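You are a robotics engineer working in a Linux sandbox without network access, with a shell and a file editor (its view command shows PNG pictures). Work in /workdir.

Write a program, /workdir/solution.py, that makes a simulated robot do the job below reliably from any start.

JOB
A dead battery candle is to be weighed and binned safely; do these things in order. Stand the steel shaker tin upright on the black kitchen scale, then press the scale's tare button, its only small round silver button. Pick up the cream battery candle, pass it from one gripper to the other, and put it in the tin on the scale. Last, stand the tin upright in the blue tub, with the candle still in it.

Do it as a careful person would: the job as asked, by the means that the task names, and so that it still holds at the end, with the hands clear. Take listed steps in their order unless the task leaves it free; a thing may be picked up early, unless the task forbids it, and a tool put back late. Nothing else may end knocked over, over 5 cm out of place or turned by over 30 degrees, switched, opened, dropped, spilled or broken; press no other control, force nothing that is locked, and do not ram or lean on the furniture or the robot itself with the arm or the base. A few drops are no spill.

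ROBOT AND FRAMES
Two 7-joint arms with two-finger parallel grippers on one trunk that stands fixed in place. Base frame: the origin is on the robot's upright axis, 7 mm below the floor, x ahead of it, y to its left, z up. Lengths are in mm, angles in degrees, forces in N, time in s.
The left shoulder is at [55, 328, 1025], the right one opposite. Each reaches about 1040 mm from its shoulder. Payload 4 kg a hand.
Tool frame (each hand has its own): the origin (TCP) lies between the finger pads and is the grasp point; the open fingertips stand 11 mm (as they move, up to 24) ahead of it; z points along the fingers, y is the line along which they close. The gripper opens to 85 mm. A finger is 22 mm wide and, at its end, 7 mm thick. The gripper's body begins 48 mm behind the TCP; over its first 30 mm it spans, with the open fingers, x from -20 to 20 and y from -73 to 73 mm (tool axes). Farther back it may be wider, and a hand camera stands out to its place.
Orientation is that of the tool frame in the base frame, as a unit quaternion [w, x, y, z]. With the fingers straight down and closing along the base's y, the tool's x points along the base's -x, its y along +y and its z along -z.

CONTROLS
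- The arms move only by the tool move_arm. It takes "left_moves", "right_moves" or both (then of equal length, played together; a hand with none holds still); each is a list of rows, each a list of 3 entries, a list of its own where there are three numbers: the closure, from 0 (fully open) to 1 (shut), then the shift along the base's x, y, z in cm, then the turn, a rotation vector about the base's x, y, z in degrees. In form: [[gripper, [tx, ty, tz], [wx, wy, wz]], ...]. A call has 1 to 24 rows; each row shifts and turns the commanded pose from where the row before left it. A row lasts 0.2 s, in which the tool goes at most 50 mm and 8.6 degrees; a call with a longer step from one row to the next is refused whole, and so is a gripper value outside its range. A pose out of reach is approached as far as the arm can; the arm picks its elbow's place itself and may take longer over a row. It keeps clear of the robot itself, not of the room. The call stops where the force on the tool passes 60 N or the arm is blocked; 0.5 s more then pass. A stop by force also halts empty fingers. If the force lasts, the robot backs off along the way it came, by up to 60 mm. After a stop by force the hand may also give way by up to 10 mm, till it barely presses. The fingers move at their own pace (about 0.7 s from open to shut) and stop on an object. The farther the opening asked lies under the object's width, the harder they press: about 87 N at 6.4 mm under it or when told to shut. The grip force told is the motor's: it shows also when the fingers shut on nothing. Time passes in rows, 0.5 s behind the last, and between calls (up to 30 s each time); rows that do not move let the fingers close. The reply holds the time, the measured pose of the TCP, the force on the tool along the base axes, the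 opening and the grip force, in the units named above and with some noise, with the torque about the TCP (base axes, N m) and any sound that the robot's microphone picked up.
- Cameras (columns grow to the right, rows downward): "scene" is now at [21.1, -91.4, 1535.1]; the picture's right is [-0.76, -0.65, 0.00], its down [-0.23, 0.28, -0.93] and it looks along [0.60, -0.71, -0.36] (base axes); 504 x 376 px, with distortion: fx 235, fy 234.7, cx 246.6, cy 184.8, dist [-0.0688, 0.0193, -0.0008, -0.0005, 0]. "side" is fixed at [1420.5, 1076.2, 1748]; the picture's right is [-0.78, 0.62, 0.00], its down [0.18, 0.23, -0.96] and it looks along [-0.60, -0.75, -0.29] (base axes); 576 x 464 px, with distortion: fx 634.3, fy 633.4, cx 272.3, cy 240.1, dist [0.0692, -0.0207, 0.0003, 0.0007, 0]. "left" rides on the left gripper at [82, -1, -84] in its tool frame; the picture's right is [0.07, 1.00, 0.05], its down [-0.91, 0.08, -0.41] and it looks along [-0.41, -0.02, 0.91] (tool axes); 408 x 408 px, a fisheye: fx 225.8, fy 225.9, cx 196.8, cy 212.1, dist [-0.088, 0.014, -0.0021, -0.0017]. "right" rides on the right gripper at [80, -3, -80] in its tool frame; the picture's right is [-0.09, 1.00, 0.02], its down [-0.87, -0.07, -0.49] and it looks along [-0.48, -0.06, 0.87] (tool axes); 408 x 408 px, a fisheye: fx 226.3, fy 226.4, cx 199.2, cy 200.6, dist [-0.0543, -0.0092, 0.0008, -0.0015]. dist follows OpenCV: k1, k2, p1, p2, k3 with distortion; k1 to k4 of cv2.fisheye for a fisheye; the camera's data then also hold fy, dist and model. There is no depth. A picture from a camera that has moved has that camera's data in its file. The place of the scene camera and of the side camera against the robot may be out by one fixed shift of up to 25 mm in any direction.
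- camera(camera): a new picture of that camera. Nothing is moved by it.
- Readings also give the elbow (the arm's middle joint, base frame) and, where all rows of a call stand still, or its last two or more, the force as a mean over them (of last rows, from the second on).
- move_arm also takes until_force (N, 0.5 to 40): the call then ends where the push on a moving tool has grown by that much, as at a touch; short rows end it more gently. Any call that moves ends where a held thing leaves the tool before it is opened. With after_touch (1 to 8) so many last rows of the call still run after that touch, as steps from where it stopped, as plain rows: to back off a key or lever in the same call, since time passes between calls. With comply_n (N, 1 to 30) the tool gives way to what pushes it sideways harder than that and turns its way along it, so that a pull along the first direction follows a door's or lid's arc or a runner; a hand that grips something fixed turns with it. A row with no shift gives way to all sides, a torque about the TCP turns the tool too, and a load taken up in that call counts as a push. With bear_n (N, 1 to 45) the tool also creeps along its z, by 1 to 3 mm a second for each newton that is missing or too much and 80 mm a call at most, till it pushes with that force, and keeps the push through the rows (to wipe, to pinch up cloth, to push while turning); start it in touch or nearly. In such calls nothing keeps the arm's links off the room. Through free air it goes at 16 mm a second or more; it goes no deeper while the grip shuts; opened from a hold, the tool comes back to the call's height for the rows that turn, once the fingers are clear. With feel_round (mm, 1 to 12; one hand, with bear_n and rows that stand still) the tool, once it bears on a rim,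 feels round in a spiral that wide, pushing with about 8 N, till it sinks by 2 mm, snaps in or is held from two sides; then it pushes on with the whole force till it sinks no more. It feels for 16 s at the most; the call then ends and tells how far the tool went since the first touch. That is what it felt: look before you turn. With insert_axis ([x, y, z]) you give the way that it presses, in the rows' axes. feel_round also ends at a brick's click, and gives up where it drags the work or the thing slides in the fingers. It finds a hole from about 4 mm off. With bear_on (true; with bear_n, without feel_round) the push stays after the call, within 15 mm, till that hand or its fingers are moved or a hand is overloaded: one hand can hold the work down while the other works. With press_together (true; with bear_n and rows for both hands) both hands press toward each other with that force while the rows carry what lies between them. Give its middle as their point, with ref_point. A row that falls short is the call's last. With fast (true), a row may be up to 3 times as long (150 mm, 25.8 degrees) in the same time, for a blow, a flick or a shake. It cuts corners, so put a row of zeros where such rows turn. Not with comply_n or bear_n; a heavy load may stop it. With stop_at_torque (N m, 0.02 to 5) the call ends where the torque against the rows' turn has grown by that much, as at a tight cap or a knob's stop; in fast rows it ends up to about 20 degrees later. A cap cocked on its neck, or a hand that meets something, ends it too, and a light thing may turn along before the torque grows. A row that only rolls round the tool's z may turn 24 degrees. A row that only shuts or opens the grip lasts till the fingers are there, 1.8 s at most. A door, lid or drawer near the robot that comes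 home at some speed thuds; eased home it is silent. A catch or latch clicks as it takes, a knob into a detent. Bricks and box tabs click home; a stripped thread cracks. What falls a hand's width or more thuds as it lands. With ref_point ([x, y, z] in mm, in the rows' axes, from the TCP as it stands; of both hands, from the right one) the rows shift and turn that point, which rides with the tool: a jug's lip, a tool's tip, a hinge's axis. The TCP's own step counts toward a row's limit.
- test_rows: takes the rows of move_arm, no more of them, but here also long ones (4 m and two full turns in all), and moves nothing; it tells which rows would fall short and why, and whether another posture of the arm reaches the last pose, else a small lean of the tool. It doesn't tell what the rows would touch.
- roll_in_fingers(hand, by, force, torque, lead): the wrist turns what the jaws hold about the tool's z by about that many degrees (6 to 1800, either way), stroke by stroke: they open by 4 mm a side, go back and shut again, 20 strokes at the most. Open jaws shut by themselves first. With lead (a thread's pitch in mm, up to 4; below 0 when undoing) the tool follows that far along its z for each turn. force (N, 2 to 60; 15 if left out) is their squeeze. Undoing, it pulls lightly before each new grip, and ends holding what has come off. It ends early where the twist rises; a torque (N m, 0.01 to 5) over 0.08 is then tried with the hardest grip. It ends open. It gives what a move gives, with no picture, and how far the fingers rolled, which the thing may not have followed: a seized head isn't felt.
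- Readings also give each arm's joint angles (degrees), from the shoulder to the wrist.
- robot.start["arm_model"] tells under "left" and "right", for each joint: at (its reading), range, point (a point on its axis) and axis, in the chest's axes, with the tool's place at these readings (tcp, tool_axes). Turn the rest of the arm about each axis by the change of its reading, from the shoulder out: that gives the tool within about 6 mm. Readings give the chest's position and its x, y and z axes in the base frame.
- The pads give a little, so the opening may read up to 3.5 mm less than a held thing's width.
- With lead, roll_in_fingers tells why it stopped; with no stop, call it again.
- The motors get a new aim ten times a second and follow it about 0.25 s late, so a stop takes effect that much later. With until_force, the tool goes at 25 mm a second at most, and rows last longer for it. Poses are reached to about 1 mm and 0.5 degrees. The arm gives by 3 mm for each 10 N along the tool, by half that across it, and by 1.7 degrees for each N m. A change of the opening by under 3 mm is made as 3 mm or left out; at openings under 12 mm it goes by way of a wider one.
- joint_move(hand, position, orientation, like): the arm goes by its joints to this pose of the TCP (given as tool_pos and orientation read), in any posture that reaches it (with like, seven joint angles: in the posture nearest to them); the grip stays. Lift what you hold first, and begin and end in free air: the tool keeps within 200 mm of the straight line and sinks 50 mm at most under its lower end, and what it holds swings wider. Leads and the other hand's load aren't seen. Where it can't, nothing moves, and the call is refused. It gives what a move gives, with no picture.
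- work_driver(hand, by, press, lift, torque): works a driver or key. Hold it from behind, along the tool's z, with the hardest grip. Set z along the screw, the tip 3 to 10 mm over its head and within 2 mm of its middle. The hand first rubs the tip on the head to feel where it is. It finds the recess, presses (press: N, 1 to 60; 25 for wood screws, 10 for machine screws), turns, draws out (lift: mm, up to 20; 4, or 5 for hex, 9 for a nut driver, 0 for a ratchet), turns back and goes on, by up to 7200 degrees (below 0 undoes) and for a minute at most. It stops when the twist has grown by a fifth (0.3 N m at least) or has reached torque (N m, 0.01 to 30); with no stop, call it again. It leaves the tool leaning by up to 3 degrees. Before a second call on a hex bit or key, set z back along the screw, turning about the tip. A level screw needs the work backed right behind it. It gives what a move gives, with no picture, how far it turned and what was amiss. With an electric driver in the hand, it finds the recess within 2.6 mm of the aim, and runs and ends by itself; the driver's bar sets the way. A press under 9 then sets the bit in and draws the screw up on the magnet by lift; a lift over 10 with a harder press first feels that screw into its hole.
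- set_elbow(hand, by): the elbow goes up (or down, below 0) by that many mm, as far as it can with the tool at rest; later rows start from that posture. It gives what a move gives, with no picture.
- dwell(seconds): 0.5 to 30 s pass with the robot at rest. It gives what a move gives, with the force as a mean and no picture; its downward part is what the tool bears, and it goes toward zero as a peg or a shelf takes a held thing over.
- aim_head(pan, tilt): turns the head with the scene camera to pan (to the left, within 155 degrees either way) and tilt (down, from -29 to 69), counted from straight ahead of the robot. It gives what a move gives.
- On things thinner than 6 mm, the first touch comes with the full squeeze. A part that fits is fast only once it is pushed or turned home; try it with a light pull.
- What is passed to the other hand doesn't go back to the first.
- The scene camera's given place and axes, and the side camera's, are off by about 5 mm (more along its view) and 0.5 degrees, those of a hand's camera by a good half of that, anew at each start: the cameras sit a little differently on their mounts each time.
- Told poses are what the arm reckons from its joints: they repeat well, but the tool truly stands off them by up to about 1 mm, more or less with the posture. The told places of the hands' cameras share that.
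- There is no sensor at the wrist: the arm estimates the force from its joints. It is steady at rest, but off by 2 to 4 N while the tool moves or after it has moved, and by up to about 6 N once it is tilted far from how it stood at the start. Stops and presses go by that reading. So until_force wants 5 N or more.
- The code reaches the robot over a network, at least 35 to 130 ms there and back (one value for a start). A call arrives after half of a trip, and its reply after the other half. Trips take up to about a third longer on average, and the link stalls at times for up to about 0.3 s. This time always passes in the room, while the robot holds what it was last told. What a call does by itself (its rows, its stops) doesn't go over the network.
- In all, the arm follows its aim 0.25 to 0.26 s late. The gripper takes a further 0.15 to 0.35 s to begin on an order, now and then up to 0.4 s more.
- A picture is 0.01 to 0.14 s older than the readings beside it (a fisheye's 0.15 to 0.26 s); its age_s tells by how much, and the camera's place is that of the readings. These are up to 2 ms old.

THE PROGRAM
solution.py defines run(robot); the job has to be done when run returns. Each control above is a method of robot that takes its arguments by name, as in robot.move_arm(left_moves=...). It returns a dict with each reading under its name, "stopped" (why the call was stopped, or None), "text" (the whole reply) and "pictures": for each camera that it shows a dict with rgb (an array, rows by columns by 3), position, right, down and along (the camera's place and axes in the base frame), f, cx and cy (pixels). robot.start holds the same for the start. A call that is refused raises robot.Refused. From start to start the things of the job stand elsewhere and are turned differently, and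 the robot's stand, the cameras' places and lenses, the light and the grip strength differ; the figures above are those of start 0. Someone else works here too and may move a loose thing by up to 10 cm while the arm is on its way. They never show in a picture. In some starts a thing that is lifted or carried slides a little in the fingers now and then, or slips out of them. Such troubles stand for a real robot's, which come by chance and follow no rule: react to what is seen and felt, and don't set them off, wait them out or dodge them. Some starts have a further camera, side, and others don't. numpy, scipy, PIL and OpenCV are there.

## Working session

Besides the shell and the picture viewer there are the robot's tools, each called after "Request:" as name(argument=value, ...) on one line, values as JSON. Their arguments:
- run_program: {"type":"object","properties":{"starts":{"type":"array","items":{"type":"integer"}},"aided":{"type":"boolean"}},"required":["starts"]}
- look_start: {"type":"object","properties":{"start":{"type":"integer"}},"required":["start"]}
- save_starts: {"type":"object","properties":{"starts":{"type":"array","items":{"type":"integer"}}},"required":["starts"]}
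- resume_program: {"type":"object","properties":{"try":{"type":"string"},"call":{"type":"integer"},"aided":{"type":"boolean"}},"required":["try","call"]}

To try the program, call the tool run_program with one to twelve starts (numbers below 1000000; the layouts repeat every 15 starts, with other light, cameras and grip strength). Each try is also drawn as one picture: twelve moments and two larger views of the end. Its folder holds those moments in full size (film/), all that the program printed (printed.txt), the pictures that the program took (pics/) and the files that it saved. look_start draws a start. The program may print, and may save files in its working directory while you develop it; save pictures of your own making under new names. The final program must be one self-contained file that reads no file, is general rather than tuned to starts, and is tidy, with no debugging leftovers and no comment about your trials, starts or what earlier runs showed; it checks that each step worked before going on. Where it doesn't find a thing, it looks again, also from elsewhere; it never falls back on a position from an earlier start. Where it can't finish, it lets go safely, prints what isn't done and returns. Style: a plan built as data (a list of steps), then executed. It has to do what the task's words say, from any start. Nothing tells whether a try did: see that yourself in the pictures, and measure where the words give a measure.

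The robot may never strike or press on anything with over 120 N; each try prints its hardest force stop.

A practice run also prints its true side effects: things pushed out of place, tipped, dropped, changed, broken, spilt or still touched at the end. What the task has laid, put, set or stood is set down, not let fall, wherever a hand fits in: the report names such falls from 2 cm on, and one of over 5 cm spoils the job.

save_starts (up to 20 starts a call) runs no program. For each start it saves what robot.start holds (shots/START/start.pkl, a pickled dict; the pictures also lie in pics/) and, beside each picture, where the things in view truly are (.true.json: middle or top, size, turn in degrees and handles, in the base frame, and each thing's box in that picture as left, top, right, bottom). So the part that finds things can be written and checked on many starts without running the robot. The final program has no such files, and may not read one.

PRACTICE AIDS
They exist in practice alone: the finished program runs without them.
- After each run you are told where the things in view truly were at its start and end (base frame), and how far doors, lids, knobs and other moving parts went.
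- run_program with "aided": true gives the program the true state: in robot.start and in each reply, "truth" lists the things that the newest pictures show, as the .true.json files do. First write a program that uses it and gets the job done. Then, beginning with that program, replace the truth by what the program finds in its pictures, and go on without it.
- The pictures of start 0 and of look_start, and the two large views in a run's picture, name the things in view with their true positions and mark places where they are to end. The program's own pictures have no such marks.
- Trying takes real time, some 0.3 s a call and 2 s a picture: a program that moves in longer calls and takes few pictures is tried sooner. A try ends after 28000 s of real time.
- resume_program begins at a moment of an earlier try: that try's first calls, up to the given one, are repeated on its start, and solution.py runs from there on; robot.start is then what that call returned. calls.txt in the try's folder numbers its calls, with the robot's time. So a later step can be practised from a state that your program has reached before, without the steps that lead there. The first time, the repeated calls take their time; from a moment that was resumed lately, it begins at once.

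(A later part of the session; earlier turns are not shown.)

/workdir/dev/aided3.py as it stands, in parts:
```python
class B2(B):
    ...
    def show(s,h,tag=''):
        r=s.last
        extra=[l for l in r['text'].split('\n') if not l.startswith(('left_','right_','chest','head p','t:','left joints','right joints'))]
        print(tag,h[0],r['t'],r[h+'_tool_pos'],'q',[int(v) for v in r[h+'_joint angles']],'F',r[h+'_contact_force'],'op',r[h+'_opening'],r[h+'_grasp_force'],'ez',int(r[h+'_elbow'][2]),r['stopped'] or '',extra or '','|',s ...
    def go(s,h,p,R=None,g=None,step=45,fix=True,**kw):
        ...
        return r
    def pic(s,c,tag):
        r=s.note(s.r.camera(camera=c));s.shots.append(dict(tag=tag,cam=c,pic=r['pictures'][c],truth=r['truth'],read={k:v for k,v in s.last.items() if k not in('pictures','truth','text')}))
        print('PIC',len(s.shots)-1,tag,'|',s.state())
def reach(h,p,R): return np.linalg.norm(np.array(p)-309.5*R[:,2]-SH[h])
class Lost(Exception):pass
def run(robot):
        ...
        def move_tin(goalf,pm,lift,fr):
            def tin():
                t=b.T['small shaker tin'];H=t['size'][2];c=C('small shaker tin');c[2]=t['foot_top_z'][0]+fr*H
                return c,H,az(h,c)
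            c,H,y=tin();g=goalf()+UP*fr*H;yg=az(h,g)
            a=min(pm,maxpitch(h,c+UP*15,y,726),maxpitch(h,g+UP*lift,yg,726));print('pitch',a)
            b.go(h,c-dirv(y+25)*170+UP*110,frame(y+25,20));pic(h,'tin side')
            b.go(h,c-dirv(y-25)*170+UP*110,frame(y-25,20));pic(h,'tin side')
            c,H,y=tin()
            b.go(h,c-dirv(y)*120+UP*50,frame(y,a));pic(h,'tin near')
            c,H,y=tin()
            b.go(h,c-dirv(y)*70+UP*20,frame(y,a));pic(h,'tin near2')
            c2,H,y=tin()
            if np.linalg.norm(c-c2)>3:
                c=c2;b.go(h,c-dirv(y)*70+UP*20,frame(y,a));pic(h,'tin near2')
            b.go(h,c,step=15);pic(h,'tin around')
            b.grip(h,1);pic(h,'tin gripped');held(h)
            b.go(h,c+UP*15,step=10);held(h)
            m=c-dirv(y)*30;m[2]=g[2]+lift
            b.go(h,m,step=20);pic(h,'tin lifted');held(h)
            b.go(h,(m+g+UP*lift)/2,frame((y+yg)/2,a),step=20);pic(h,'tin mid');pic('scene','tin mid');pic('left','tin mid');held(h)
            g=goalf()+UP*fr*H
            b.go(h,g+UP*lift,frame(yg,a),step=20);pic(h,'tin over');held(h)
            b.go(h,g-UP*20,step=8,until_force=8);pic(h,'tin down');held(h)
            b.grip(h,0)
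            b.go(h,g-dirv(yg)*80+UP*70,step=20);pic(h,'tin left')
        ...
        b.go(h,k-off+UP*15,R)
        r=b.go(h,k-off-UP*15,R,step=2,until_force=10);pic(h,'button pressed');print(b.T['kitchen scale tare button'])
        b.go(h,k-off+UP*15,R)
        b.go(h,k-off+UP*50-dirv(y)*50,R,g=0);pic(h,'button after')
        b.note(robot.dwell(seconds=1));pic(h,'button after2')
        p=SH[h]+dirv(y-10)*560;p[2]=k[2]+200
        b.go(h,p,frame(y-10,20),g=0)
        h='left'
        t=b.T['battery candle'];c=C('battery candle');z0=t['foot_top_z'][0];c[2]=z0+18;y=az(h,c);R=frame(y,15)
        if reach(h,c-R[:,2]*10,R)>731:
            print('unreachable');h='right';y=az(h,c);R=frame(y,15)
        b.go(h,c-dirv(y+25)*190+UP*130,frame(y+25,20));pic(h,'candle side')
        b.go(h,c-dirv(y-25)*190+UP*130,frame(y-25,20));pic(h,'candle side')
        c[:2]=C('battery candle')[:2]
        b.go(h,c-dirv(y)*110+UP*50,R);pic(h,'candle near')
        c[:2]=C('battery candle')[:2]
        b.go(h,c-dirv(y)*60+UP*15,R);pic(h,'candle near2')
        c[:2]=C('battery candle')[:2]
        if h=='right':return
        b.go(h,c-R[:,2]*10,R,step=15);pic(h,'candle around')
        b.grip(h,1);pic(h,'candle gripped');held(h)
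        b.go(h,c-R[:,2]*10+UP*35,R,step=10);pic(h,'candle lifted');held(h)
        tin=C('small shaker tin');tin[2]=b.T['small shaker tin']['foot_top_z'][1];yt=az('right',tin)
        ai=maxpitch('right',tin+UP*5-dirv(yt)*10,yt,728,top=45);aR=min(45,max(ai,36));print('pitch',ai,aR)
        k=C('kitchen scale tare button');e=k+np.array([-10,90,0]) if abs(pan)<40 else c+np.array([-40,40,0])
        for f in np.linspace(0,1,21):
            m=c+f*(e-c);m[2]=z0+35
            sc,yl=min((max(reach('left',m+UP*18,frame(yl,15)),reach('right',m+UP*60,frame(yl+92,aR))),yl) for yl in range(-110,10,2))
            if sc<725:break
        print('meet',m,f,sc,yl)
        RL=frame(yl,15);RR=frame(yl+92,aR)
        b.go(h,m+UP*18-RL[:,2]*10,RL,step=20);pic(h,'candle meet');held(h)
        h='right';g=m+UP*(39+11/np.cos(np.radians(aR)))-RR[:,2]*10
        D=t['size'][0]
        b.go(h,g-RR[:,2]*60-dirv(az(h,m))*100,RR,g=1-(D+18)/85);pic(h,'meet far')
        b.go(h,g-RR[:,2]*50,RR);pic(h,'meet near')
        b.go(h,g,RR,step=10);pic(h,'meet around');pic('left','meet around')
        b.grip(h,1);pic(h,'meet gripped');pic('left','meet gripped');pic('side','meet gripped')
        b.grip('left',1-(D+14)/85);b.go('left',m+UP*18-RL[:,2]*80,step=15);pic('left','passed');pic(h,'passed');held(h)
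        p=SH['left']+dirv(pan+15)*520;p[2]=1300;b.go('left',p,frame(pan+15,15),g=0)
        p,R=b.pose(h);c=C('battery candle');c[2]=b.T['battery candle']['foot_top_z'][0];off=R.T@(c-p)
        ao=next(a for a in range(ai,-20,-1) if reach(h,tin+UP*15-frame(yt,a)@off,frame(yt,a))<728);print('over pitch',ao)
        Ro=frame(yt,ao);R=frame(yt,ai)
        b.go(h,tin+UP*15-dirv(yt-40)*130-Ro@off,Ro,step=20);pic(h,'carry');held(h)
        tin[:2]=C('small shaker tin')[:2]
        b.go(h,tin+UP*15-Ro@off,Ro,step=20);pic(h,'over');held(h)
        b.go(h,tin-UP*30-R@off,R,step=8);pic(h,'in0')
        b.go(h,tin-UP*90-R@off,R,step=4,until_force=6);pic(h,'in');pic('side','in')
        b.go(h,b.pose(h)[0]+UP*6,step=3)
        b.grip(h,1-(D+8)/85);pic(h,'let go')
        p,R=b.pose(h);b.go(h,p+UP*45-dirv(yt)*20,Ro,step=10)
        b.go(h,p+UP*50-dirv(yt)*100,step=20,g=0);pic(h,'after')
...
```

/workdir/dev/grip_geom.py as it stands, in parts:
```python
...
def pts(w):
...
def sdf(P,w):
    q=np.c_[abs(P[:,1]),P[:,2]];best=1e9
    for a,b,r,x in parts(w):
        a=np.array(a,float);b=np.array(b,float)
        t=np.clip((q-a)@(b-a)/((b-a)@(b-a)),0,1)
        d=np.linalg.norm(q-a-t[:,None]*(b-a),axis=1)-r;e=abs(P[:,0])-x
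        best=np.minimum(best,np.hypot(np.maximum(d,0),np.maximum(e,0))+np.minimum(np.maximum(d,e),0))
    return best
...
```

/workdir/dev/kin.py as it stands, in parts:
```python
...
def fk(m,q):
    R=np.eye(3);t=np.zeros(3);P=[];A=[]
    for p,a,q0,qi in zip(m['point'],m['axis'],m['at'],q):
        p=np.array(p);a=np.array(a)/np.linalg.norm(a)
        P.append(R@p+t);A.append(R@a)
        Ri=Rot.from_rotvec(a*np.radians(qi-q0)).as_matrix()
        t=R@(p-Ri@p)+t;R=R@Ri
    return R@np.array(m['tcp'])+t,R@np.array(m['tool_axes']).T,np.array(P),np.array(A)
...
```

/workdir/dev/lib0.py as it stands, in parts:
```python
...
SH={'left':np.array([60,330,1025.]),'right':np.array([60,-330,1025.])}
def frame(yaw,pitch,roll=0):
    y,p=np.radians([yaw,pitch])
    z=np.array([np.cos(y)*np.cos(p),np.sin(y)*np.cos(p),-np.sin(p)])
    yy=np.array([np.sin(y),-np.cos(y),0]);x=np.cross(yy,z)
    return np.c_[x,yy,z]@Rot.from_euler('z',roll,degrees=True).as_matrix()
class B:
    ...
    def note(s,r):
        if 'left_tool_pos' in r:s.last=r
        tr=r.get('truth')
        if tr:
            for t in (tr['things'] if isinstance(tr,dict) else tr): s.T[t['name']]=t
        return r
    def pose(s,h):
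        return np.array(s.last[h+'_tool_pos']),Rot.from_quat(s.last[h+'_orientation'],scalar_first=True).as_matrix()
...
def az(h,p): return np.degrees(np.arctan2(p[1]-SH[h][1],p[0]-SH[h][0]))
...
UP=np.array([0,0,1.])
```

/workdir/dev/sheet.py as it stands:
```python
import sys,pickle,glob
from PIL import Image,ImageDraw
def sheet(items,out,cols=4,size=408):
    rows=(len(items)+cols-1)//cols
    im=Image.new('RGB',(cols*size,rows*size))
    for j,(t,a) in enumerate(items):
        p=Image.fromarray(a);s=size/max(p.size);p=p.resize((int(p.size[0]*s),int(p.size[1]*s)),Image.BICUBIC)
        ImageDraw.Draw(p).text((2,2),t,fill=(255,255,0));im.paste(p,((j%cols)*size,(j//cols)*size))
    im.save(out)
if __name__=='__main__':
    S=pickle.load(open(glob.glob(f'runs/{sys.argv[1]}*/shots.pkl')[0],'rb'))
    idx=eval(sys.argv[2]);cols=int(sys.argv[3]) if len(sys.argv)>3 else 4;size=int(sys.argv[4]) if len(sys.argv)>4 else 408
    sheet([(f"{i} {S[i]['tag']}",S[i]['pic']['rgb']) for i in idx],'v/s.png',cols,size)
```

View /workdir/v/s.png

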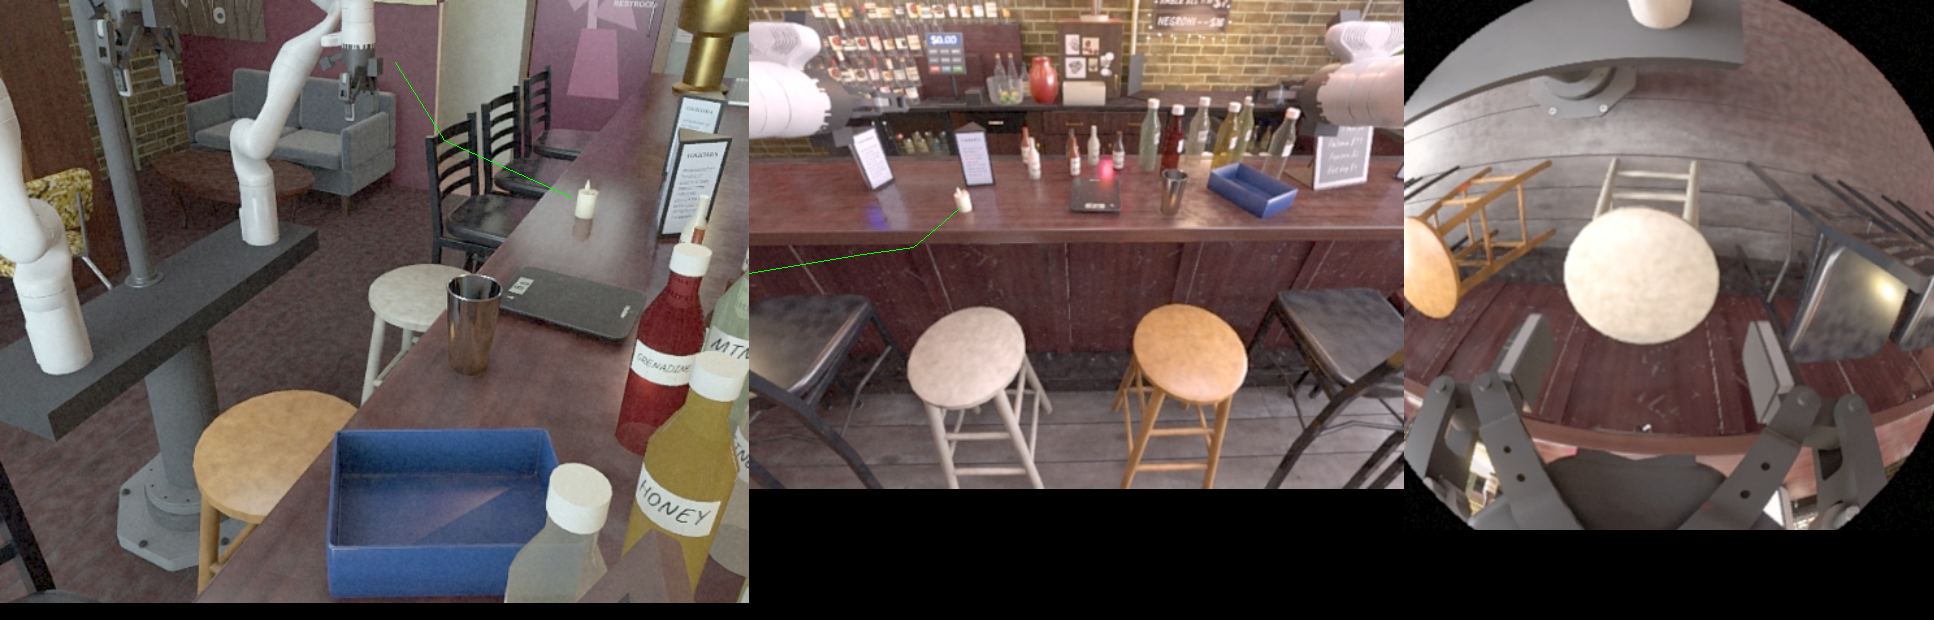

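```bash
cd /workdir && cat > dev/iksim.py <<'E'
import sys;sys.path.insert(0,'dev')
from kin import *
import glob
def step(m,q,p,R,W=np.ones(7)):
    for _ in range(3):
        p0,R0,P,A=fk(m,q)
        e=np.r_[(p-p0)/1000,Rot.from_matrix(R@R0.T).as_rotvec()]
        J=np.c_[np.cross(A,p0-P)/1000,A].T*W
        q=q+np.degrees(W*(J.T@np.linalg.solve(J@J.T+1e-6*np.eye(6),e)))
    return q
if __name__=='__main__':
  for st in(0,1,2):
    s=pickle.load(open(f'shots/{st}/start.pkl','rb'));S=pickle.load(open(f'runs/006_start{st}/shots.pkl','rb'))
    m=s['arm_model']['right']
    for i in range(3,13):
        qa,qb=[np.array(S[k]['read']['right_joint angles']) for k in(i,i+1)]
        (pa,Ra,_,_),(pb,Rb,_,_)=fk(m,qa),fk(m,qb);w=Rot.from_matrix(Rb@Ra.T).as_rotvec();q=qa
        for t in np.linspace(0,1,30):q=step(m,q,pa+t*(pb-pa),Rot.from_rotvec(w*t).as_matrix()@Ra)
        print(st,S[i+1]['tag'].ljust(12),qb.round(),q.round())
E
python3 dev/iksim.py; grep -A16 'PIC.*meet near' runs/006_start2/printed.txt | grep -v PIC | sed 's/ pan\[.*//'| cut -c1-200;  grep -A6 'PIC.* in0' runs/006_start2/printed.txt | grep -v PIC | sed 's/ pan\[.*//;s/stopped in.*|/|/'| cut -c1-200
```

```text
0 sweep        [-65. -13.   7.  98.   7.  19.  -6.] [-66. -13.   7.  98.   6.  19.  -5.]
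0 sweep        [-36. -13.  -4.  98.  -5.  19.   4.] [-35. -13.  -4.  98.  -4.  19.   4.]
0 scale far    [  7. -39.  58. 110. -16.  36.  53.] [  7. -40.  58. 110. -15.  35.  52.]
0 scale near   [-48. -17.  -2. 105.  -3.  37.   3.] [-43. -17.   1. 105.   1.  37.  -0.]
0 tin side     [ 19. -18.  95.  97. -51.  40.  79.] [ 19. -17.  96.  97. -53.  41.  81.]
0 tin side     [-144.  -24.  -89.   94.   32.   31.  -62.] [-144.  -23.  -90.   94.   33.   31.  -63.]
0 tin near     [-167.  -12.  -93.  105.  -70.   20.   65.] [-211.   -2. -147.  106.  -34.    9.   35.]
0 tin near2    [-175.  -25.  -89.  104.  -90.   34.   75.] [-180.  -16. -104.  104.  -82.   21.   74.]
0 tin around   [-176.  -25.  -90.  104.  -90.   34.   75.] [-176.  -25.  -90.  104.  -90.   34.   75.]
0 tin gripped  [-175.  -25.  -89.  104.  -90.   34.   75.] [-175.  -25.  -89.  104.  -90.   33.   75.]
1 sweep        [-22. -13.   5.  98.   6.  20.  -6.] [-23. -13.   5.  98.   6.  20.  -6.]
1 sweep        [ 10. -13.  -4.  98.  -6.  20.   5.] [ 10. -13.  -5.  98.  -6.  20.   5.]
1 scale far    [  14.   40.   44.   75. -102.   66.   97.] [  15.   40.   45.   75. -102.   67.   97.]
1 scale near   [ 46.  43.  66.  69. -73.  43.  43.] [ 45.  43.  64.  69. -71.  42.  42.]
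1 tin side     [-12.  24.  18.  95. -92.  54. 110.] [  11.   30.   54.   96. -102.   70.  108.]
1 tin side     [  73.   42.   78.   96. -170.  -13.  124.] [  74.   45.   83.   96. -191.  -13.  143.]
1 tin near     [  31.   26.   41.  104. -130.   19.  120.] [  24.   24.   30.  104. -139.   16.  131.]
1 tin near2    [  26.   34.   37.   97. -130.   21.  117.] [  26.   34.   38.   97. -129.   21.  116.]
1 tin around   [  18.   42.   29.   83. -123.   16.  109.] [  18.   42.   30.   83. -123.   17.  109.]
1 tin gripped  [  18.   42.   29.   83. -123.   16.  109.] [  18.   42.   29.   83. -123.   16.  109.]
2 sweep        [-37. -13.   8.  98.   7.  20.  -6.] [-35. -13.   9.  98.   9.  20.  -7.]
2 sweep        [ -7. -13.  -4.  98.  -3.  19.   2.] [ -8. -13.  -5.  98.  -4.  19.   3.]
2 scale far    [106. -30. 104.  95. -40.  29.  78.] [ 25.  25.  71.  95. -96.  80. 100.]
2 scale near   [164. -10. 154.  89.   6.  27.  -3.] [165. -10. 154.  89.   6.  27.  -3.]
2 tin side     [ 81. -30.  91. 102. -35.  25.  71.] [105. -10. 140. 101. -72.  49.  98.]
2 tin side     [  45.    8.   21.  101. -104.  -50.   82.] [-99. -45. -74.  99. -38.  25.  -6.]
2 tin near     [ 17.   6.  24. 111. -90.   2.  89.] [  0.   6.   5. 110. -99.  -0.  99.]
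2 tin near2    [  20.   16.   40.  106. -113.   12.  107.] [  18.   16.   37.  106. -114.   11.  109.]
2 tin around   [  14.   26.   37.   96. -108.   15.   98.] [  14.   26.   36.   96. -108.   15.   99.]
2 tin gripped  [  14.   26.   37.   96. -108.   15.   98.] [  14.   26.   37.   96. -108.   15.   98.]
go e1.2 r 98.4 [767.2, -5.0, 1135.6] q [49, 42, 58, 58, -54, 53, 26] F [0.5, 0.8, -1.8] op 61.2 0.1 ez 1331   | tin[840, -197, 1123]/0 dle[773, -2, 1113]/0
grip r 100.4 [767.0, -4.7, 1134.5] q [49, 42, 58, 58, -54, 53, 26] F [2.2, -0.3, -0.5] op 43.2 33.6 ez 1329   | tin[840, -197, 1123]/0 dle[773, -2, 1114]/0
grip l 102.0 [769.2, 7.4, 1093.5] q [-155, -56, -127, 64, 62, -87, -76] F [1.4, 0.1, 0.6] op 57.6 0.0 ez 1251   | tin[840, -197, 1123]/0 dle[773, -2, 1114]/0
go e0.4 l 103.5 [744.1, 69.3, 1111.6] q [-159, -52, -126, 71, 65, -94, -73] F [0.4, -0.1, 1.2] op 57.6 0.0 ez 1275   | tin[840, -197, 1123]/0 dle[773, -2, 1114]/0
go e1.2 l 106.3 [576.1, 267.7, 1299.4] q [-79, -27, -49, 111, 89, -42, -103] F [2.1, 1.2, 2.3] op 85.2 0.0 ez 1394   | tin[840, -197, 1123]/0 dle[773, -2, 1114]/0
over pitch 44
go e0.4 r 108.8 [720.0, -132.6, 1267.5] q [52, 32, 72, 55, -43, 65, 14] F [0.5, 0.7, 0.6] op 43.2 33.6 ez 1378   | tin[840, -197, 1123]/0 dle[727, -131, 1247]/0
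go e0.6 r 110.9 [832.7, -197.7, 1267.2] q [20, 44, 60, 22, -54, 76, 10] F [0.8, 0.3, 0.9] op 43.2 33.8 ez 1321   | tin[840, -197, 1123]/0 dle[839, -196, 1246]/1
go e32.7 r 115.3 [833.7, -197.7, 1195.2] q [30, 43, 61, 44, -54, 64, 20] F [-0.5, -0.9, -0.1] op 43.2 34.4 ez 1324 | tin[838, -196, 1123]/0 dle[840, -196, 1174]/0
go e0.5 r 116.5 [834.0, -198.0, 1201.4] q [29, 43, 61, 42, -54, 65, 19] F [-1.1, -1.4, -1.0] op 43.2 34.0 ez 1325   | tin[838, -197, 1123]/0 dle[841, -196, 1180]/0
grip r 117.8 [833.6, -197.9, 1203.6] q [29, 43, 61, 42, -54, 65, 19] F [-1.0, -0.8, 2.8] op 51.6 0.2 ez 1325   | tin[838, -197, 1123]/0 dle[839, -198, 1101]/0
```

```bash
cd /workdir && python3 - <<'E'
import sys;sys.path.insert(0,'dev')
from grip_geom import *
D=39;P={w:pts(w) for w in(D,D+14)}
for aL,hL in((21,18),(25,17.5)):
 for dL,dR in((10,10),(10,14)):
  for aR in(25,35,45,55):
    row=[]
    for sep in(70,80,90,100,110,160,170,180):
        RL=frame(0,aL);tipL=UP*hL+RL[:,2]*dL;RR=frame(sep,aR)
        for hR in np.arange(30,90,1):
            tipR=UP*hR+RR[:,2]*dR
            c=min(sdf((P[wr]@RR.T+tipR-tipL)@RL,wl).min() for wl,wr in((D,D),(D,D+14),(D+10,D)))
            if c>2.5:break
        row.append(int(hR-min(11/np.cos(np.radians(aR)),dR/np.sin(np.radians(aR)))))
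    print(aL,dL,dR,aR,'lower edge at axis',row)
E
python3 - <<'E'
import re
s=open('/workdir/dev/aided3.py').read()
# side views with the tool in the arm's plane, elbow kept up, steeper pick
s=s.replace("def reach(h,p,R)","def view(b,h,p,a): b.go(h,p,frame(az(h,p),a));b.up(h)\ndef reach(h,p,R)")
s=re.sub(r"b\.go\(h,(c-dirv\(y[+-]2[05]\)\*\d+\+UP\*\d+),frame\(y[+-]2[05],(\d+)\)\)",r"view(b,h,\1,\2)",s)
s=s.replace("    def pic(s,c,tag):","""    def up(s,h):
        p,R=s.pose(h);w=p-309.5*R[:,2]-SH[h];d=np.linalg.norm(w)
        top=SH[h][2]+420.8*np.sin(np.arcsin(w[2]/d)+np.arccos(min(1,(420.8**2+d*d-314.4**2)/(2*420.8*d))))
        e=top-s.last[h+'_elbow'][2]
        if e>25:
            s.note(s.r.set_elbow(hand=h,by=float(e)));s.show(h,'ELBOW %.0f moved %.1f'%(e,np.linalg.norm(s.pose(h)[0]-p)))
    def pic(s,c,tag):""")
s=s.replace("c[2]=z0+18;y=az(h,c);R=frame(y,15)","c[2]=z0+18;y=az(h,c);R=frame(y,21)").replace("frame(yl,15)","frame(yl,21)").replace("h='right';y=az(h,c);R=frame(y,15)","h='right';y=az(h,c);R=frame(y,21)")
s=s.replace("pic(h,'candle meet')","b.up(h);pic(h,'candle meet')").replace("pic(h,'carry')","b.up(h);pic(h,'carry')").replace("pic(h,'tin near')","b.up(h);pic(h,'tin near')")
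s=s.replace("max(ai,36)","max(ai,40)").replace("m+UP*(39+","m+UP*(38+")
open('/workdir/dev/aided4.py','w').write(s)
E
cat dev/lib0.py dev/aided4.py > solution.py
```

```text
21 10 10 25 lower edge at axis [73, 61, 46, 47, 49, 42, 39, 37]
21 10 10 35 lower edge at axis [66, 53, 43, 45, 48, 42, 38, 36]
21 10 10 45 lower edge at axis [58, 46, 39, 42, 47, 42, 36, 34]
21 10 10 55 lower edge at axis [54, 43, 37, 43, 50, 42, 41, 35]
21 10 14 25 lower edge at axis [75, 63, 49, 48, 49, 53, 43, 40]
21 10 14 35 lower edge at axis [67, 55, 43, 45, 47, 46, 44, 40]
21 10 14 45 lower edge at axis [59, 48, 41, 42, 45, 45, 39, 37]
21 10 14 55 lower edge at axis [52, 41, 42, 39, 44, 44, 40, 37]
25 10 10 25 lower edge at axis [76, 67, 52, 51, 52, 44, 42, 38]
25 10 10 35 lower edge at axis [72, 59, 47, 48, 51, 44, 38, 36]
25 10 10 45 lower edge at axis [64, 52, 49, 46, 50, 44, 38, 35]
25 10 10 55 lower edge at axis [60, 58, 45, 47, 53, 47, 42, 35]
25 10 14 25 lower edge at axis [76, 68, 54, 51, 52, 55, 45, 41]
25 10 14 35 lower edge at axis [74, 61, 59, 49, 51, 54, 46, 40]
25 10 14 45 lower edge at axis [66, 64, 51, 46, 50, 47, 45, 39]
25 10 14 55 lower edge at axis [58, 56, 45, 43, 49, 46, 42, 39]
```

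Request:
run_program(starts=[0,3,4,5,7,8,9,10], aided=true)

```text
start 0: the program ran to its end; ended at 157 s after 138 calls; force stops 0; side effects: none; picture: runs/007_start0/film.png
truly, at the start (base frame, mm): small shaker tin middle [428.0, -933.0, 1147.0], turned 160.0 degrees; kitchen scale pan top [504.0, -756.0, 1098.0], turned -149.0 degrees; kitchen scale tare button middle [398.0, -692.0, 1099.0], slid to -0.0 (shut 0.0, open 2.0); battery candle middle [684.0, -413.0, 1121.0], turned 61.0 degrees; kitchen scale middle [494.0, -740.0, 1088.0], turned -149.0 degrees
truly, at the end (base frame, mm): small shaker tin middle [115.0, -1037.0, 1151.0], turned 133.0 degrees; kitchen scale pan top [504.0, -756.0, 1098.0], turned -149.0 degrees; blue tub middle [115.0, -1033.0, 1115.0], turned 91.0 degrees; syrup bottle middle [416.0, -1048.0, 1210.0], turned -156.0 degrees
truly, parts that move: kitchen scale tare button slides from 0 (shut) to 2 (open) mm: -0 at the start, -0 to 0.5 on the way, -0 at the end; first candle button slides from 0 (shut) to 3 (open) mm: -0 at the start, -0 to -0 on the way, -0 at the end

start 3: the program ran to its end; ended at 154 s after 139 calls; force stops 0; side effects: none; picture: runs/007_start3/film.png
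truly, at the start (base frame, mm): small shaker tin middle [795.0, -448.0, 1165.0], turned 165.0 degrees; kitchen scale pan top [872.0, -248.0, 1115.0], turned -107.0 degrees; kitchen scale tare button middle [749.0, -273.0, 1116.0], slid to -0.0 (shut 0.0, open 2.0); battery candle middle [880.0, 174.0, 1138.0], turned 93.0 degrees
truly, at the end (base frame, mm): small shaker tin middle [838.0, -665.0, 1169.0], turned 151.0 degrees; kitchen scale pan top [872.0, -248.0, 1115.0], turned -107.0 degrees; kitchen scale tare button middle [749.0, -273.0, 1116.0], slid to -0.0 (shut 0.0, open 2.0); battery candle middle [835.0, -668.0, 1147.0], turned -19.0 degrees; blue tub top [833.0, -663.0, 1100.0], turned 105.0 degrees; blue tub middle [833.0, -663.0, 1133.0], turned 105.0 degrees
truly, parts that move: kitchen scale tare button slides from 0 (shut) to 2 (open) mm: -0 at the start, -0 to -0 on the way, -0 at the end; first candle button slides from 0 (shut) to 3 (open) mm: -0 at the start, -0 to -0 on the way, -0 at the end

start 4: the program ran to its end; ended at 146 s after 135 calls; force stops 0; side effects: none; picture: runs/007_start4/film.png
truly, at the start (base frame, mm): small shaker tin middle [929.0, -260.0, 998.0], turned 36.0 degrees; kitchen scale pan top [898.0, -67.0, 954.0], turned -83.0 degrees; kitchen scale tare button middle [809.0, -129.0, 955.0], slid to -0.0 (shut 0.0, open 2.0); battery candle middle [929.0, 107.0, 975.0], turned 104.0 degrees; blue tub top [894.0, -395.0, 941.0], turned -92.0 degrees
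truly, at the end (base frame, mm): small shaker tin middle [895.0, -393.0, 1002.0], turned 27.0 degrees; kitchen scale pan top [898.0, -67.0, 954.0], turned -83.0 degrees; kitchen scale tare button middle [809.0, -129.0, 955.0], slid to -0.0 (shut 0.0, open 2.0); battery candle middle [892.0, -396.0, 982.0], turned 22.0 degrees; blue tub top [894.0, -395.0, 941.0], turned -92.0 degrees
truly, parts that move: kitchen scale tare button slides from 0 (shut) to 2 (open) mm: -0 at the start, -0 to -0 on the way, -0 at the end; first candle button slides from 0 (shut) to 3 (open) mm: -0 at the start, -0 to -0 on the way, -0 at the end

start 5: the program ran to its end; ended at 161 s after 136 calls; force stops 0; side effects: none; picture: runs/007_start5/film.png
truly, at the start (base frame, mm): small shaker tin middle [808.0, -386.0, 1002.0], turned -29.0 degrees; kitchen scale pan top [848.0, -182.0, 959.0], turned -96.0 degrees; kitchen scale tare button middle [747.0, -222.0, 960.0], slid to -0.0 (shut 0.0, open 2.0); battery candle middle [941.0, 63.0, 979.0], turned -87.0 degrees
truly, at the end (base frame, mm): small shaker tin middle [816.0, -590.0, 1006.0], turned -47.0 degrees; kitchen scale pan top [848.0, -182.0, 959.0], turned -96.0 degrees; kitchen scale tare button middle [747.0, -222.0, 960.0], slid to -0.0 (shut 0.0, open 2.0); battery candle middle [818.0, -589.0, 987.0], turned 158.0 degrees
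truly, parts that move: kitchen scale tare button slides from 0 (shut) to 2 (open) mm: -0 at the start, -0 to 1.8 on the way, -0 at the end; first candle button slides from 0 (shut) to 3 (open) mm: -0 at the start, -0 to -0 on the way, -0 at the end

start 7: the program ran to its end; ended at 176 s after 137 calls; force stops 0; side effects: bar tin tipped; bar tin was dropped, not set down; small shaker tin was let fall 30 cm into its place; picture: runs/007_start7/film.png
truly, at the start (base frame, mm): small shaker tin middle [837.0, -399.0, 1007.0], turned 99.0 degrees; kitchen scale pan top [812.0, -231.0, 964.0], turned -97.0 degrees; kitchen scale tare button middle [710.0, -269.0, 965.0], slid to -0.0 (shut 0.0, open 2.0); battery candle middle [790.0, 140.0, 984.0], turned -130.0 degrees
truly, at the end (base frame, mm): small shaker tin middle [408.0, -393.0, 738.0], turned 89.0 degrees; kitchen scale pan top [812.0, -231.0, 964.0], turned -97.0 degrees; kitchen scale tare button middle [710.0, -269.0, 965.0], slid to -0.0 (shut 0.0, open 2.0); battery candle middle [818.0, -653.0, 988.0], turned 130.0 degrees; blue tub top [803.0, -646.0, 951.0], turned -23.0 degrees
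truly, parts that move: kitchen scale tare button slides from 0 (shut) to 2 (open) mm: -0 at the start, -0 to 1.8 on the way, -0 at the end; first candle button slides from 0 (shut) to 3 (open) mm: -0 at the start, -0 to -0 on the way, -0 at the end

start 8: the program ran to its end; ended at 150 s after 139 calls; force stops 0; side effects: none; picture: runs/007_start8/film.png
truly, at the start (base frame, mm): small shaker tin middle [784.0, -309.0, 1121.0], turned -68.0 degrees; kitchen scale pan top [904.0, -94.0, 1072.0], turned -92.0 degrees; kitchen scale tare button middle [794.0, -146.0, 1073.0], slid to -0.0 (shut 0.0, open 2.0); battery candle middle [953.0, 258.0, 1095.0], turned -116.0 degrees
truly, at the end (base frame, mm): small shaker tin middle [923.0, -663.0, 1125.0], turned -94.0 degrees; kitchen scale pan top [904.0, -94.0, 1072.0], turned -92.0 degrees; kitchen scale tare button middle [794.0, -146.0, 1073.0], slid to -0.0 (shut 0.0, open 2.0); battery candle middle [926.0, -661.0, 1103.0], turned 139.0 degrees; blue tub top [924.0, -662.0, 1057.0], turned -164.0 degrees
truly, parts that move: kitchen scale tare button slides from 0 (shut) to 2 (open) mm: -0 at the start, -0 to -0 on the way, -0 at the end; first candle button slides from 0 (shut) to 3 (open) mm: -0 at the start, -0 to -0 on the way, -0 at the end

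start 9: the program ran to its end; ended at 71 s after 63 calls; force stops 0; side effects: none; picture: runs/007_start9/film.png
truly, at the start (base frame, mm): small shaker tin middle [303.0, -799.0, 1169.0], turned -148.0 degrees; kitchen scale pan top [530.0, -754.0, 1118.0], turned -150.0 degrees; battery candle middle [750.0, -468.0, 1142.0], turned 0.0 degrees; kitchen scale middle [520.0, -737.0, 1108.0], turned -150.0 degrees; blue tub middle [181.0, -1039.0, 1136.0], turned -158.0 degrees
truly, at the end (base frame, mm): small shaker tin middle [509.0, -716.0, 1188.0], turned -160.0 degrees; kitchen scale pan top [530.0, -754.0, 1118.0], turned -150.0 degrees; battery candle middle [750.0, -468.0, 1142.0], turned 0.0 degrees; first candle button middle [750.0, -478.0, 1161.0], slid to -0.0 (shut 0.0, open 3.0); three sided menu stand middle [890.0, -624.0, 1209.0], turned -20.0 degrees; bitters bottle middle [752.0, -759.0, 1179.0], turned -136.0 degrees; kitchen scale middle [520.0, -737.0, 1108.0], turned -150.0 degrees; bitters bottle middle [912.0, -765.0, 1179.0], turned -129.0 degrees; bitters bottle middle [666.0, -884.0, 1179.0], turned -46.0 degrees; bitters bottle middle [796.0, -891.0, 1179.0], turned -121.0 degrees
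truly, parts that move: first candle button slides from 0 (shut) to 3 (open) mm: -0 at the start, -0 to -0 on the way, -0 at the end; kitchen scale tare button slides from 0 (shut) to 2 (open) mm: -0 at the start, -0 to 1.9 on the way, -0 at the end

start 10: the program ran to its end; ended at 154 s after 134 calls; force stops 0; side effects: none; picture: runs/007_start10/film.png
truly, at the start (base frame, mm): small shaker tin middle [811.0, -414.0, 1031.0], turned -41.0 degrees; kitchen scale pan top [836.0, -200.0, 987.0], turned -97.0 degrees; battery candle middle [730.0, 82.0, 1008.0], turned -147.0 degrees; blue tub top [777.0, -785.0, 974.0], turned -7.0 degrees
truly, at the end (base frame, mm): small shaker tin middle [776.0, -785.0, 1035.0], turned -66.0 degrees; kitchen scale pan top [836.0, -200.0, 987.0], turned -97.0 degrees; kitchen scale tare button middle [732.0, -240.0, 988.0], slid to -0.0 (shut 0.0, open 2.0); battery candle middle [778.0, -789.0, 1015.0], turned 94.0 degrees; blue tub top [777.0, -785.0, 974.0], turned -7.0 degrees
truly, parts that move: first candle button slides from 0 (shut) to 3 (open) mm: -0 at the start, -0 to -0 on the way, -0 at the end; kitchen scale tare button slides from 0 (shut) to 2 (open) mm: -0 at the start, -0 to 1.3 on the way, -0 at the end
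```

```bash
cd /workdir; f(){ sed 's/ pan\[.*//;s/stopped in row \([0-9]*\).*\(heard: [a-z]*\).*|/STOP \2 |/;s/stopped in.*|/STOP |/' | cut -c1-210; }; for s in 3 4 8 0; do grep -B2 'button pressed' runs/007_start$s/printed.txt | grep -v PIC | f|cut -d'|' -f1; done; echo; tail -n 12 runs/007_start7/printed.txt | grep -v PIC| f; echo; grep -B1 -A3 'tin down' runs/007_start9/printed.txt | f; grep -h ELBOW runs/007_start{0,7}/printed.txt | cut -c1-120; grep -c "out of reach" runs/007*/printed.txt
```

```text
go e0.6 r 55.5 [742.0, -273.4, 1158.0] q [8, 24, 6, 68, -4, 47, 3] F [-3.1, -0.8, -2.2] op 0.0 37.8 ez 1409   
go e15.5 r 58.8 [741.6, -273.4, 1142.9] q [8, 23, 6, 71, -4, 44, 3] F [-0.3, -0.9, 2.6] op 0.0 36.6 ez 1409 STOP 
go e1.0 r 52.3 [802.6, -130.1, 995.8] q [16, 40, 3, 69, -5, 29, 3] F [-0.3, 1.1, -0.6] op 0.0 72.3 ez 1343   
go e16.3 r 55.7 [801.9, -131.0, 982.8] q [16, 41, 3, 72, -5, 26, 4] F [-1.2, 1.2, 0.4] op 0.0 81.2 ez 1340 STOP heard: click 
go e0.8 r 53.8 [787.9, -147.8, 1114.9] q [16, 34, 4, 59, -4, 46, 2] F [0.5, -0.3, -0.2] op 0.0 50.4 ez 1372   
go e15.2 r 57.6 [787.0, -148.2, 1099.6] q [15, 33, 3, 63, -4, 41, 3] F [-1.5, -0.9, 3.0] op 0.0 58.4 ez 1374 STOP heard: click 
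go e0.7 r 55.3 [393.7, -687.3, 1140.8] q [-42, -2, 4, 104, 0, 37, 0] F [0.2, -1.1, 0.5] op 0.0 69.7 ez 1445   
go e14.0 r 58.6 [393.1, -686.6, 1124.5] q [-42, -2, 5, 107, 0, 34, 0] F [-1.7, -0.1, 5.8] op 0.0 77.2 ez 1444 STOP heard: click 

go e1.3 r 163.7 [802.7, -645.4, 1117.5] q [-48, 44, -52, 71, -99, -30, 125] F [-0.6, 1.5, -0.3] op 38.4 78.3 ez 1327   | tin[408, -393, 738]/86 dle[813, -651, 1095]/15
go e0.9 r 168.6 [802.3, -645.5, 1013.9] q [-46, 49, -44, 81, -69, -24, 92] F [0.9, 1.1, 0.4] op 38.4 78.7 ez 1302   | tin[408, -393, 738]/86 dle[813, -651, 992]/15
grip r 170.5 [802.3, -645.6, 1014.3] q [-46, 49, -44, 81, -70, -24, 93] F [0.7, 1.1, 1.1] op 85.3 0.0 ez 1303   | tin[408, -393, 738]/86 dle[818, -653, 988]/0
go e0.7 r 172.4 [728.9, -614.3, 1103.3] q [-53, 33, -48, 91, -86, -22, 102] F [0.0, 1.5, -0.2] op 85.3 0.1 ez 1376   | tin[408, -393, 738]/86 dle[818, -653, 988]/0
go e1.1 r 175.3 [539.3, -533.9, 1380.6] q [-126, 22, -131, 96, -114, -35, 129] F [0.4, 1.0, 0.5] op 85.3 0.1 ez 1416   | tin[408, -393, 738]/86 dle[818, -653, 988]/0
                                                                                                                                                                                                                  

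go e20.4 r 45.1 [518.6, -743.4, 1208.0] q [-45, 5, -3, 104, 4, 4, -4] F [1.6, 1.0, 0.3] op 77.2 61.2 ez 1443 STOP | tin[520, -745, 1188]/0 dle[750, -468, 1142]/0
PIC 19 tin down | tin[520, -745, 1188]/0 dle[750, -468, 1142]/0
grip r 46.3 [518.6, -743.4, 1208.0] q [-45, 5, -3, 104, 4, 4, -4] F [1.5, 1.1, 0.5] op 85.1 0.1 ez 1443   | tin[520, -745, 1188]/0 dle[750, -468, 1142]/0
go e1.3 r 48.1 [459.2, -690.7, 1276.4] q [-47, -7, -4, 103, -3, 18, 3] F [0.2, 0.5, 1.4] op 85.1 0.0 ez 1441   | tin[520, -745, 1188]/0 dle[750, -468, 1142]/0
PIC 20 tin left | tin[520, -745, 1188]/0 dle[750, -468, 1142]/0
ELBOW 28 moved 0.6 r 122.4 [33.1, -850.7, 1278.1] q [-47, -13, 34, 106, 36, 23, -31] F [2.0, -3.0, 2.5] op 85.1 0.0 ez 1
ELBOW 69 moved 0.9 r 145.7 [474.2, -393.6, 1198.1] q [-153, 23, -155, 123, -135, -23, 140] F [0.6, 1.1, -1.8] op 42.4 0.
runs/007_start0/printed.txt:0
runs/007_start10/printed.txt:0
runs/007_start3/printed.txt:2
runs/007_start4/printed.txt:0
runs/007_start5/printed.txt:0
runs/007_start7/printed.txt:0
runs/007_start8/printed.txt:1
runs/007_start9/printed.txt:0
```

```bash
cd /workdir && f(){ sed 's/ pan\[.*//;s/stopped in row \([0-9]*\).*\(heard: [a-z]*\).*|/STOP \2 |/;s/stopped in.*|/STOP |/' | cut -c1-210; };  grep -A14 'PIC.* in0' runs/007_start7/printed.txt | f; echo; grep -A4 'tin left' runs/007_start9/printed.txt | f; grep -h "out of reach" runs/007*/printed.txt | cut -c1-300; for s in 3 4 8 0; do python3 - $s <<'E'
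import sys,pickle
S=pickle.load(open(f'runs/007_start{sys.argv[1]}/shots.pkl','rb'))
pickle.dump([(sys.argv[1]+s['tag'],s['pic']['rgb']) for s in S if s['tag'] in('button open','button pressed','button after2')],open(f'/tmp/b{sys.argv[1]}.pkl','wb'))
E
done; python3 -c "
import sys,pickle;sys.path.insert(0,'dev')
from sheet import sheet
L=[pickle.load(open(f'/tmp/b{s}.pkl','rb')) for s in(3,4,8,0)]
sheet([l[i] for i in range(3) for l in L],'v/s.png',4)"
```

```text
PIC 45 in0 | tin[798, -233, 1024]/0 dle[797, -234, 1092]/0
go e39.9 r 108.0 [792.5, -234.7, 1095.3] q [31, 34, 44, 74, -45, 39, 30] F [-0.1, 0.3, 0.1] op 38.4 74.5 ez 1367 STOP | tin[798, -234, 1024]/0 dle[798, -234, 1071]/0
PIC 46 in | tin[798, -234, 1024]/0 dle[798, -234, 1071]/0
PIC 47 in | tin[798, -234, 1024]/0 dle[798, -234, 1071]/0
go e2.1 r 109.5 [791.6, -233.3, 1100.0] q [32, 34, 45, 73, -44, 39, 29] F [0.3, 0.1, -1.8] op 38.4 74.6 ez 1369   | tin[797, -233, 1029]/0 dle[798, -233, 1076]/0
grip r 115.3 [791.8, -233.5, 1100.8] q [32, 34, 45, 73, -44, 40, 29] F [0.5, 0.0, -1.6] op 41.6 0.0 ez 1369   | tin[797, -233, 1029]/0 dle[797, -233, 1077]/0
PIC 48 let go | tin[797, -233, 1029]/0 dle[797, -233, 1077]/0
go e0.8 r 117.0 [771.4, -236.4, 1146.2] q [34, 30, 47, 71, -40, 45, 26] F [0.2, 0.3, -2.1] op 41.6 0.0 ez 1384   | tin[777, -236, 1075]/0 dle[777, -236, 1123]/0
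go e1.4 r 118.5 [692.7, -246.5, 1149.4] q [44, 19, 52, 87, -34, 38, 27] F [1.0, 0.4, -2.6] op 42.4 0.0 ez 1420   | tin[699, -246, 1078]/0 dle[698, -246, 1126]/0
PIC 49 after | tin[699, -246, 1078]/0 dle[698, -246, 1126]/0
go e0.8 r 124.6 [603.9, -635.9, 1147.1] q [-57, 12, -33, 110, -50, -9, 54] F [-0.2, 0.9, -2.9] op 42.4 0.0 ez 1436   | tin[629, -651, 1082]/20 dle[615, -643, 1127]/20
PIC 50 tub | tin[629, -651, 1083]/20 dle[615, -643, 1128]/20
go e0.9 r 129.3 [656.9, -508.6, 1147.2] q [-46, 12, -35, 109, -53, -9, 57] F [0.6, 2.3, -3.0] op 42.4 0.0 ez 1435   | tin[685, -517, 1082]/19 dle[669, -513, 1127]/20
PIC 51 tub | tin[685, -518, 1082]/20 dle[669, -513, 1127]/20
pitch 30

PIC 20 tin left | tin[520, -745, 1188]/0 dle[750, -468, 1142]/0
pitch 50
go e1.0 r 50.2 [383.2, -647.1, 1195.9] q [-48, -8, -3, 99, -1, 48, 1] F [-0.2, 1.4, 1.2] op 85.1 0.0 ez 1440   | tin[520, -745, 1188]/0 dle[750, -468, 1142]/0
PIC 21 button open | tin[520, -745, 1188]/0 dle[750, -468, 1142]/0
grip r 52.3 [382.9, -647.3, 1195.8] q [-48, -8, -3, 99, -1, 48, 1] F [0.9, 0.4, 1.2] op 0.0 49.3 ez 1440   | tin[520, -745, 1188]/0 dle[750, -468, 1142]/0
go e13.0 r 105.7 [847.0, -249.8, 1298.5] q [5, 48, 2, 2, -3, 80, 0] F [-3.6, -1.3, -1.9] op 44.5 46.2 ez 1303  ['right hand out of reach, approached as far as the arm can: row 5 (row 5: joint 4 at its end (1 is at the shoulder); short by 5.0 mm and 1.0 degrees)'] | tin[859, -249, 1184]/0 dle[856, -2
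go e5.4 r 108.0 [847.1, -250.1, 1290.2] q [5, 48, 4, 2, -5, 81, 0] F [-1.5, -1.3, -1.1] op 44.5 46.2 ez 1301  ['right hand out of reach, approached as far as the arm can: row 1 (row 1: joint 4 at its end (1 is at the shoulder); short by 6.0 mm and 2.0 degrees)'] | tin[859, -249, 1184]/0 dle[856, -24
go e2.9 r 107.3 [879.3, -101.2, 1234.2] q [16, 55, 16, 2, -15, 72, 0] F [1.4, 0.9, -0.8] op 43.7 66.9 ez 1262  ['right hand out of reach, approached as far as the arm can: row 1 (row 1: joint 4 at its end (1 is at the shoulder); short by 5.0 mm and 1.0 degrees)'] | tin[890, -100, 1140]/0 dle[887, -1
```

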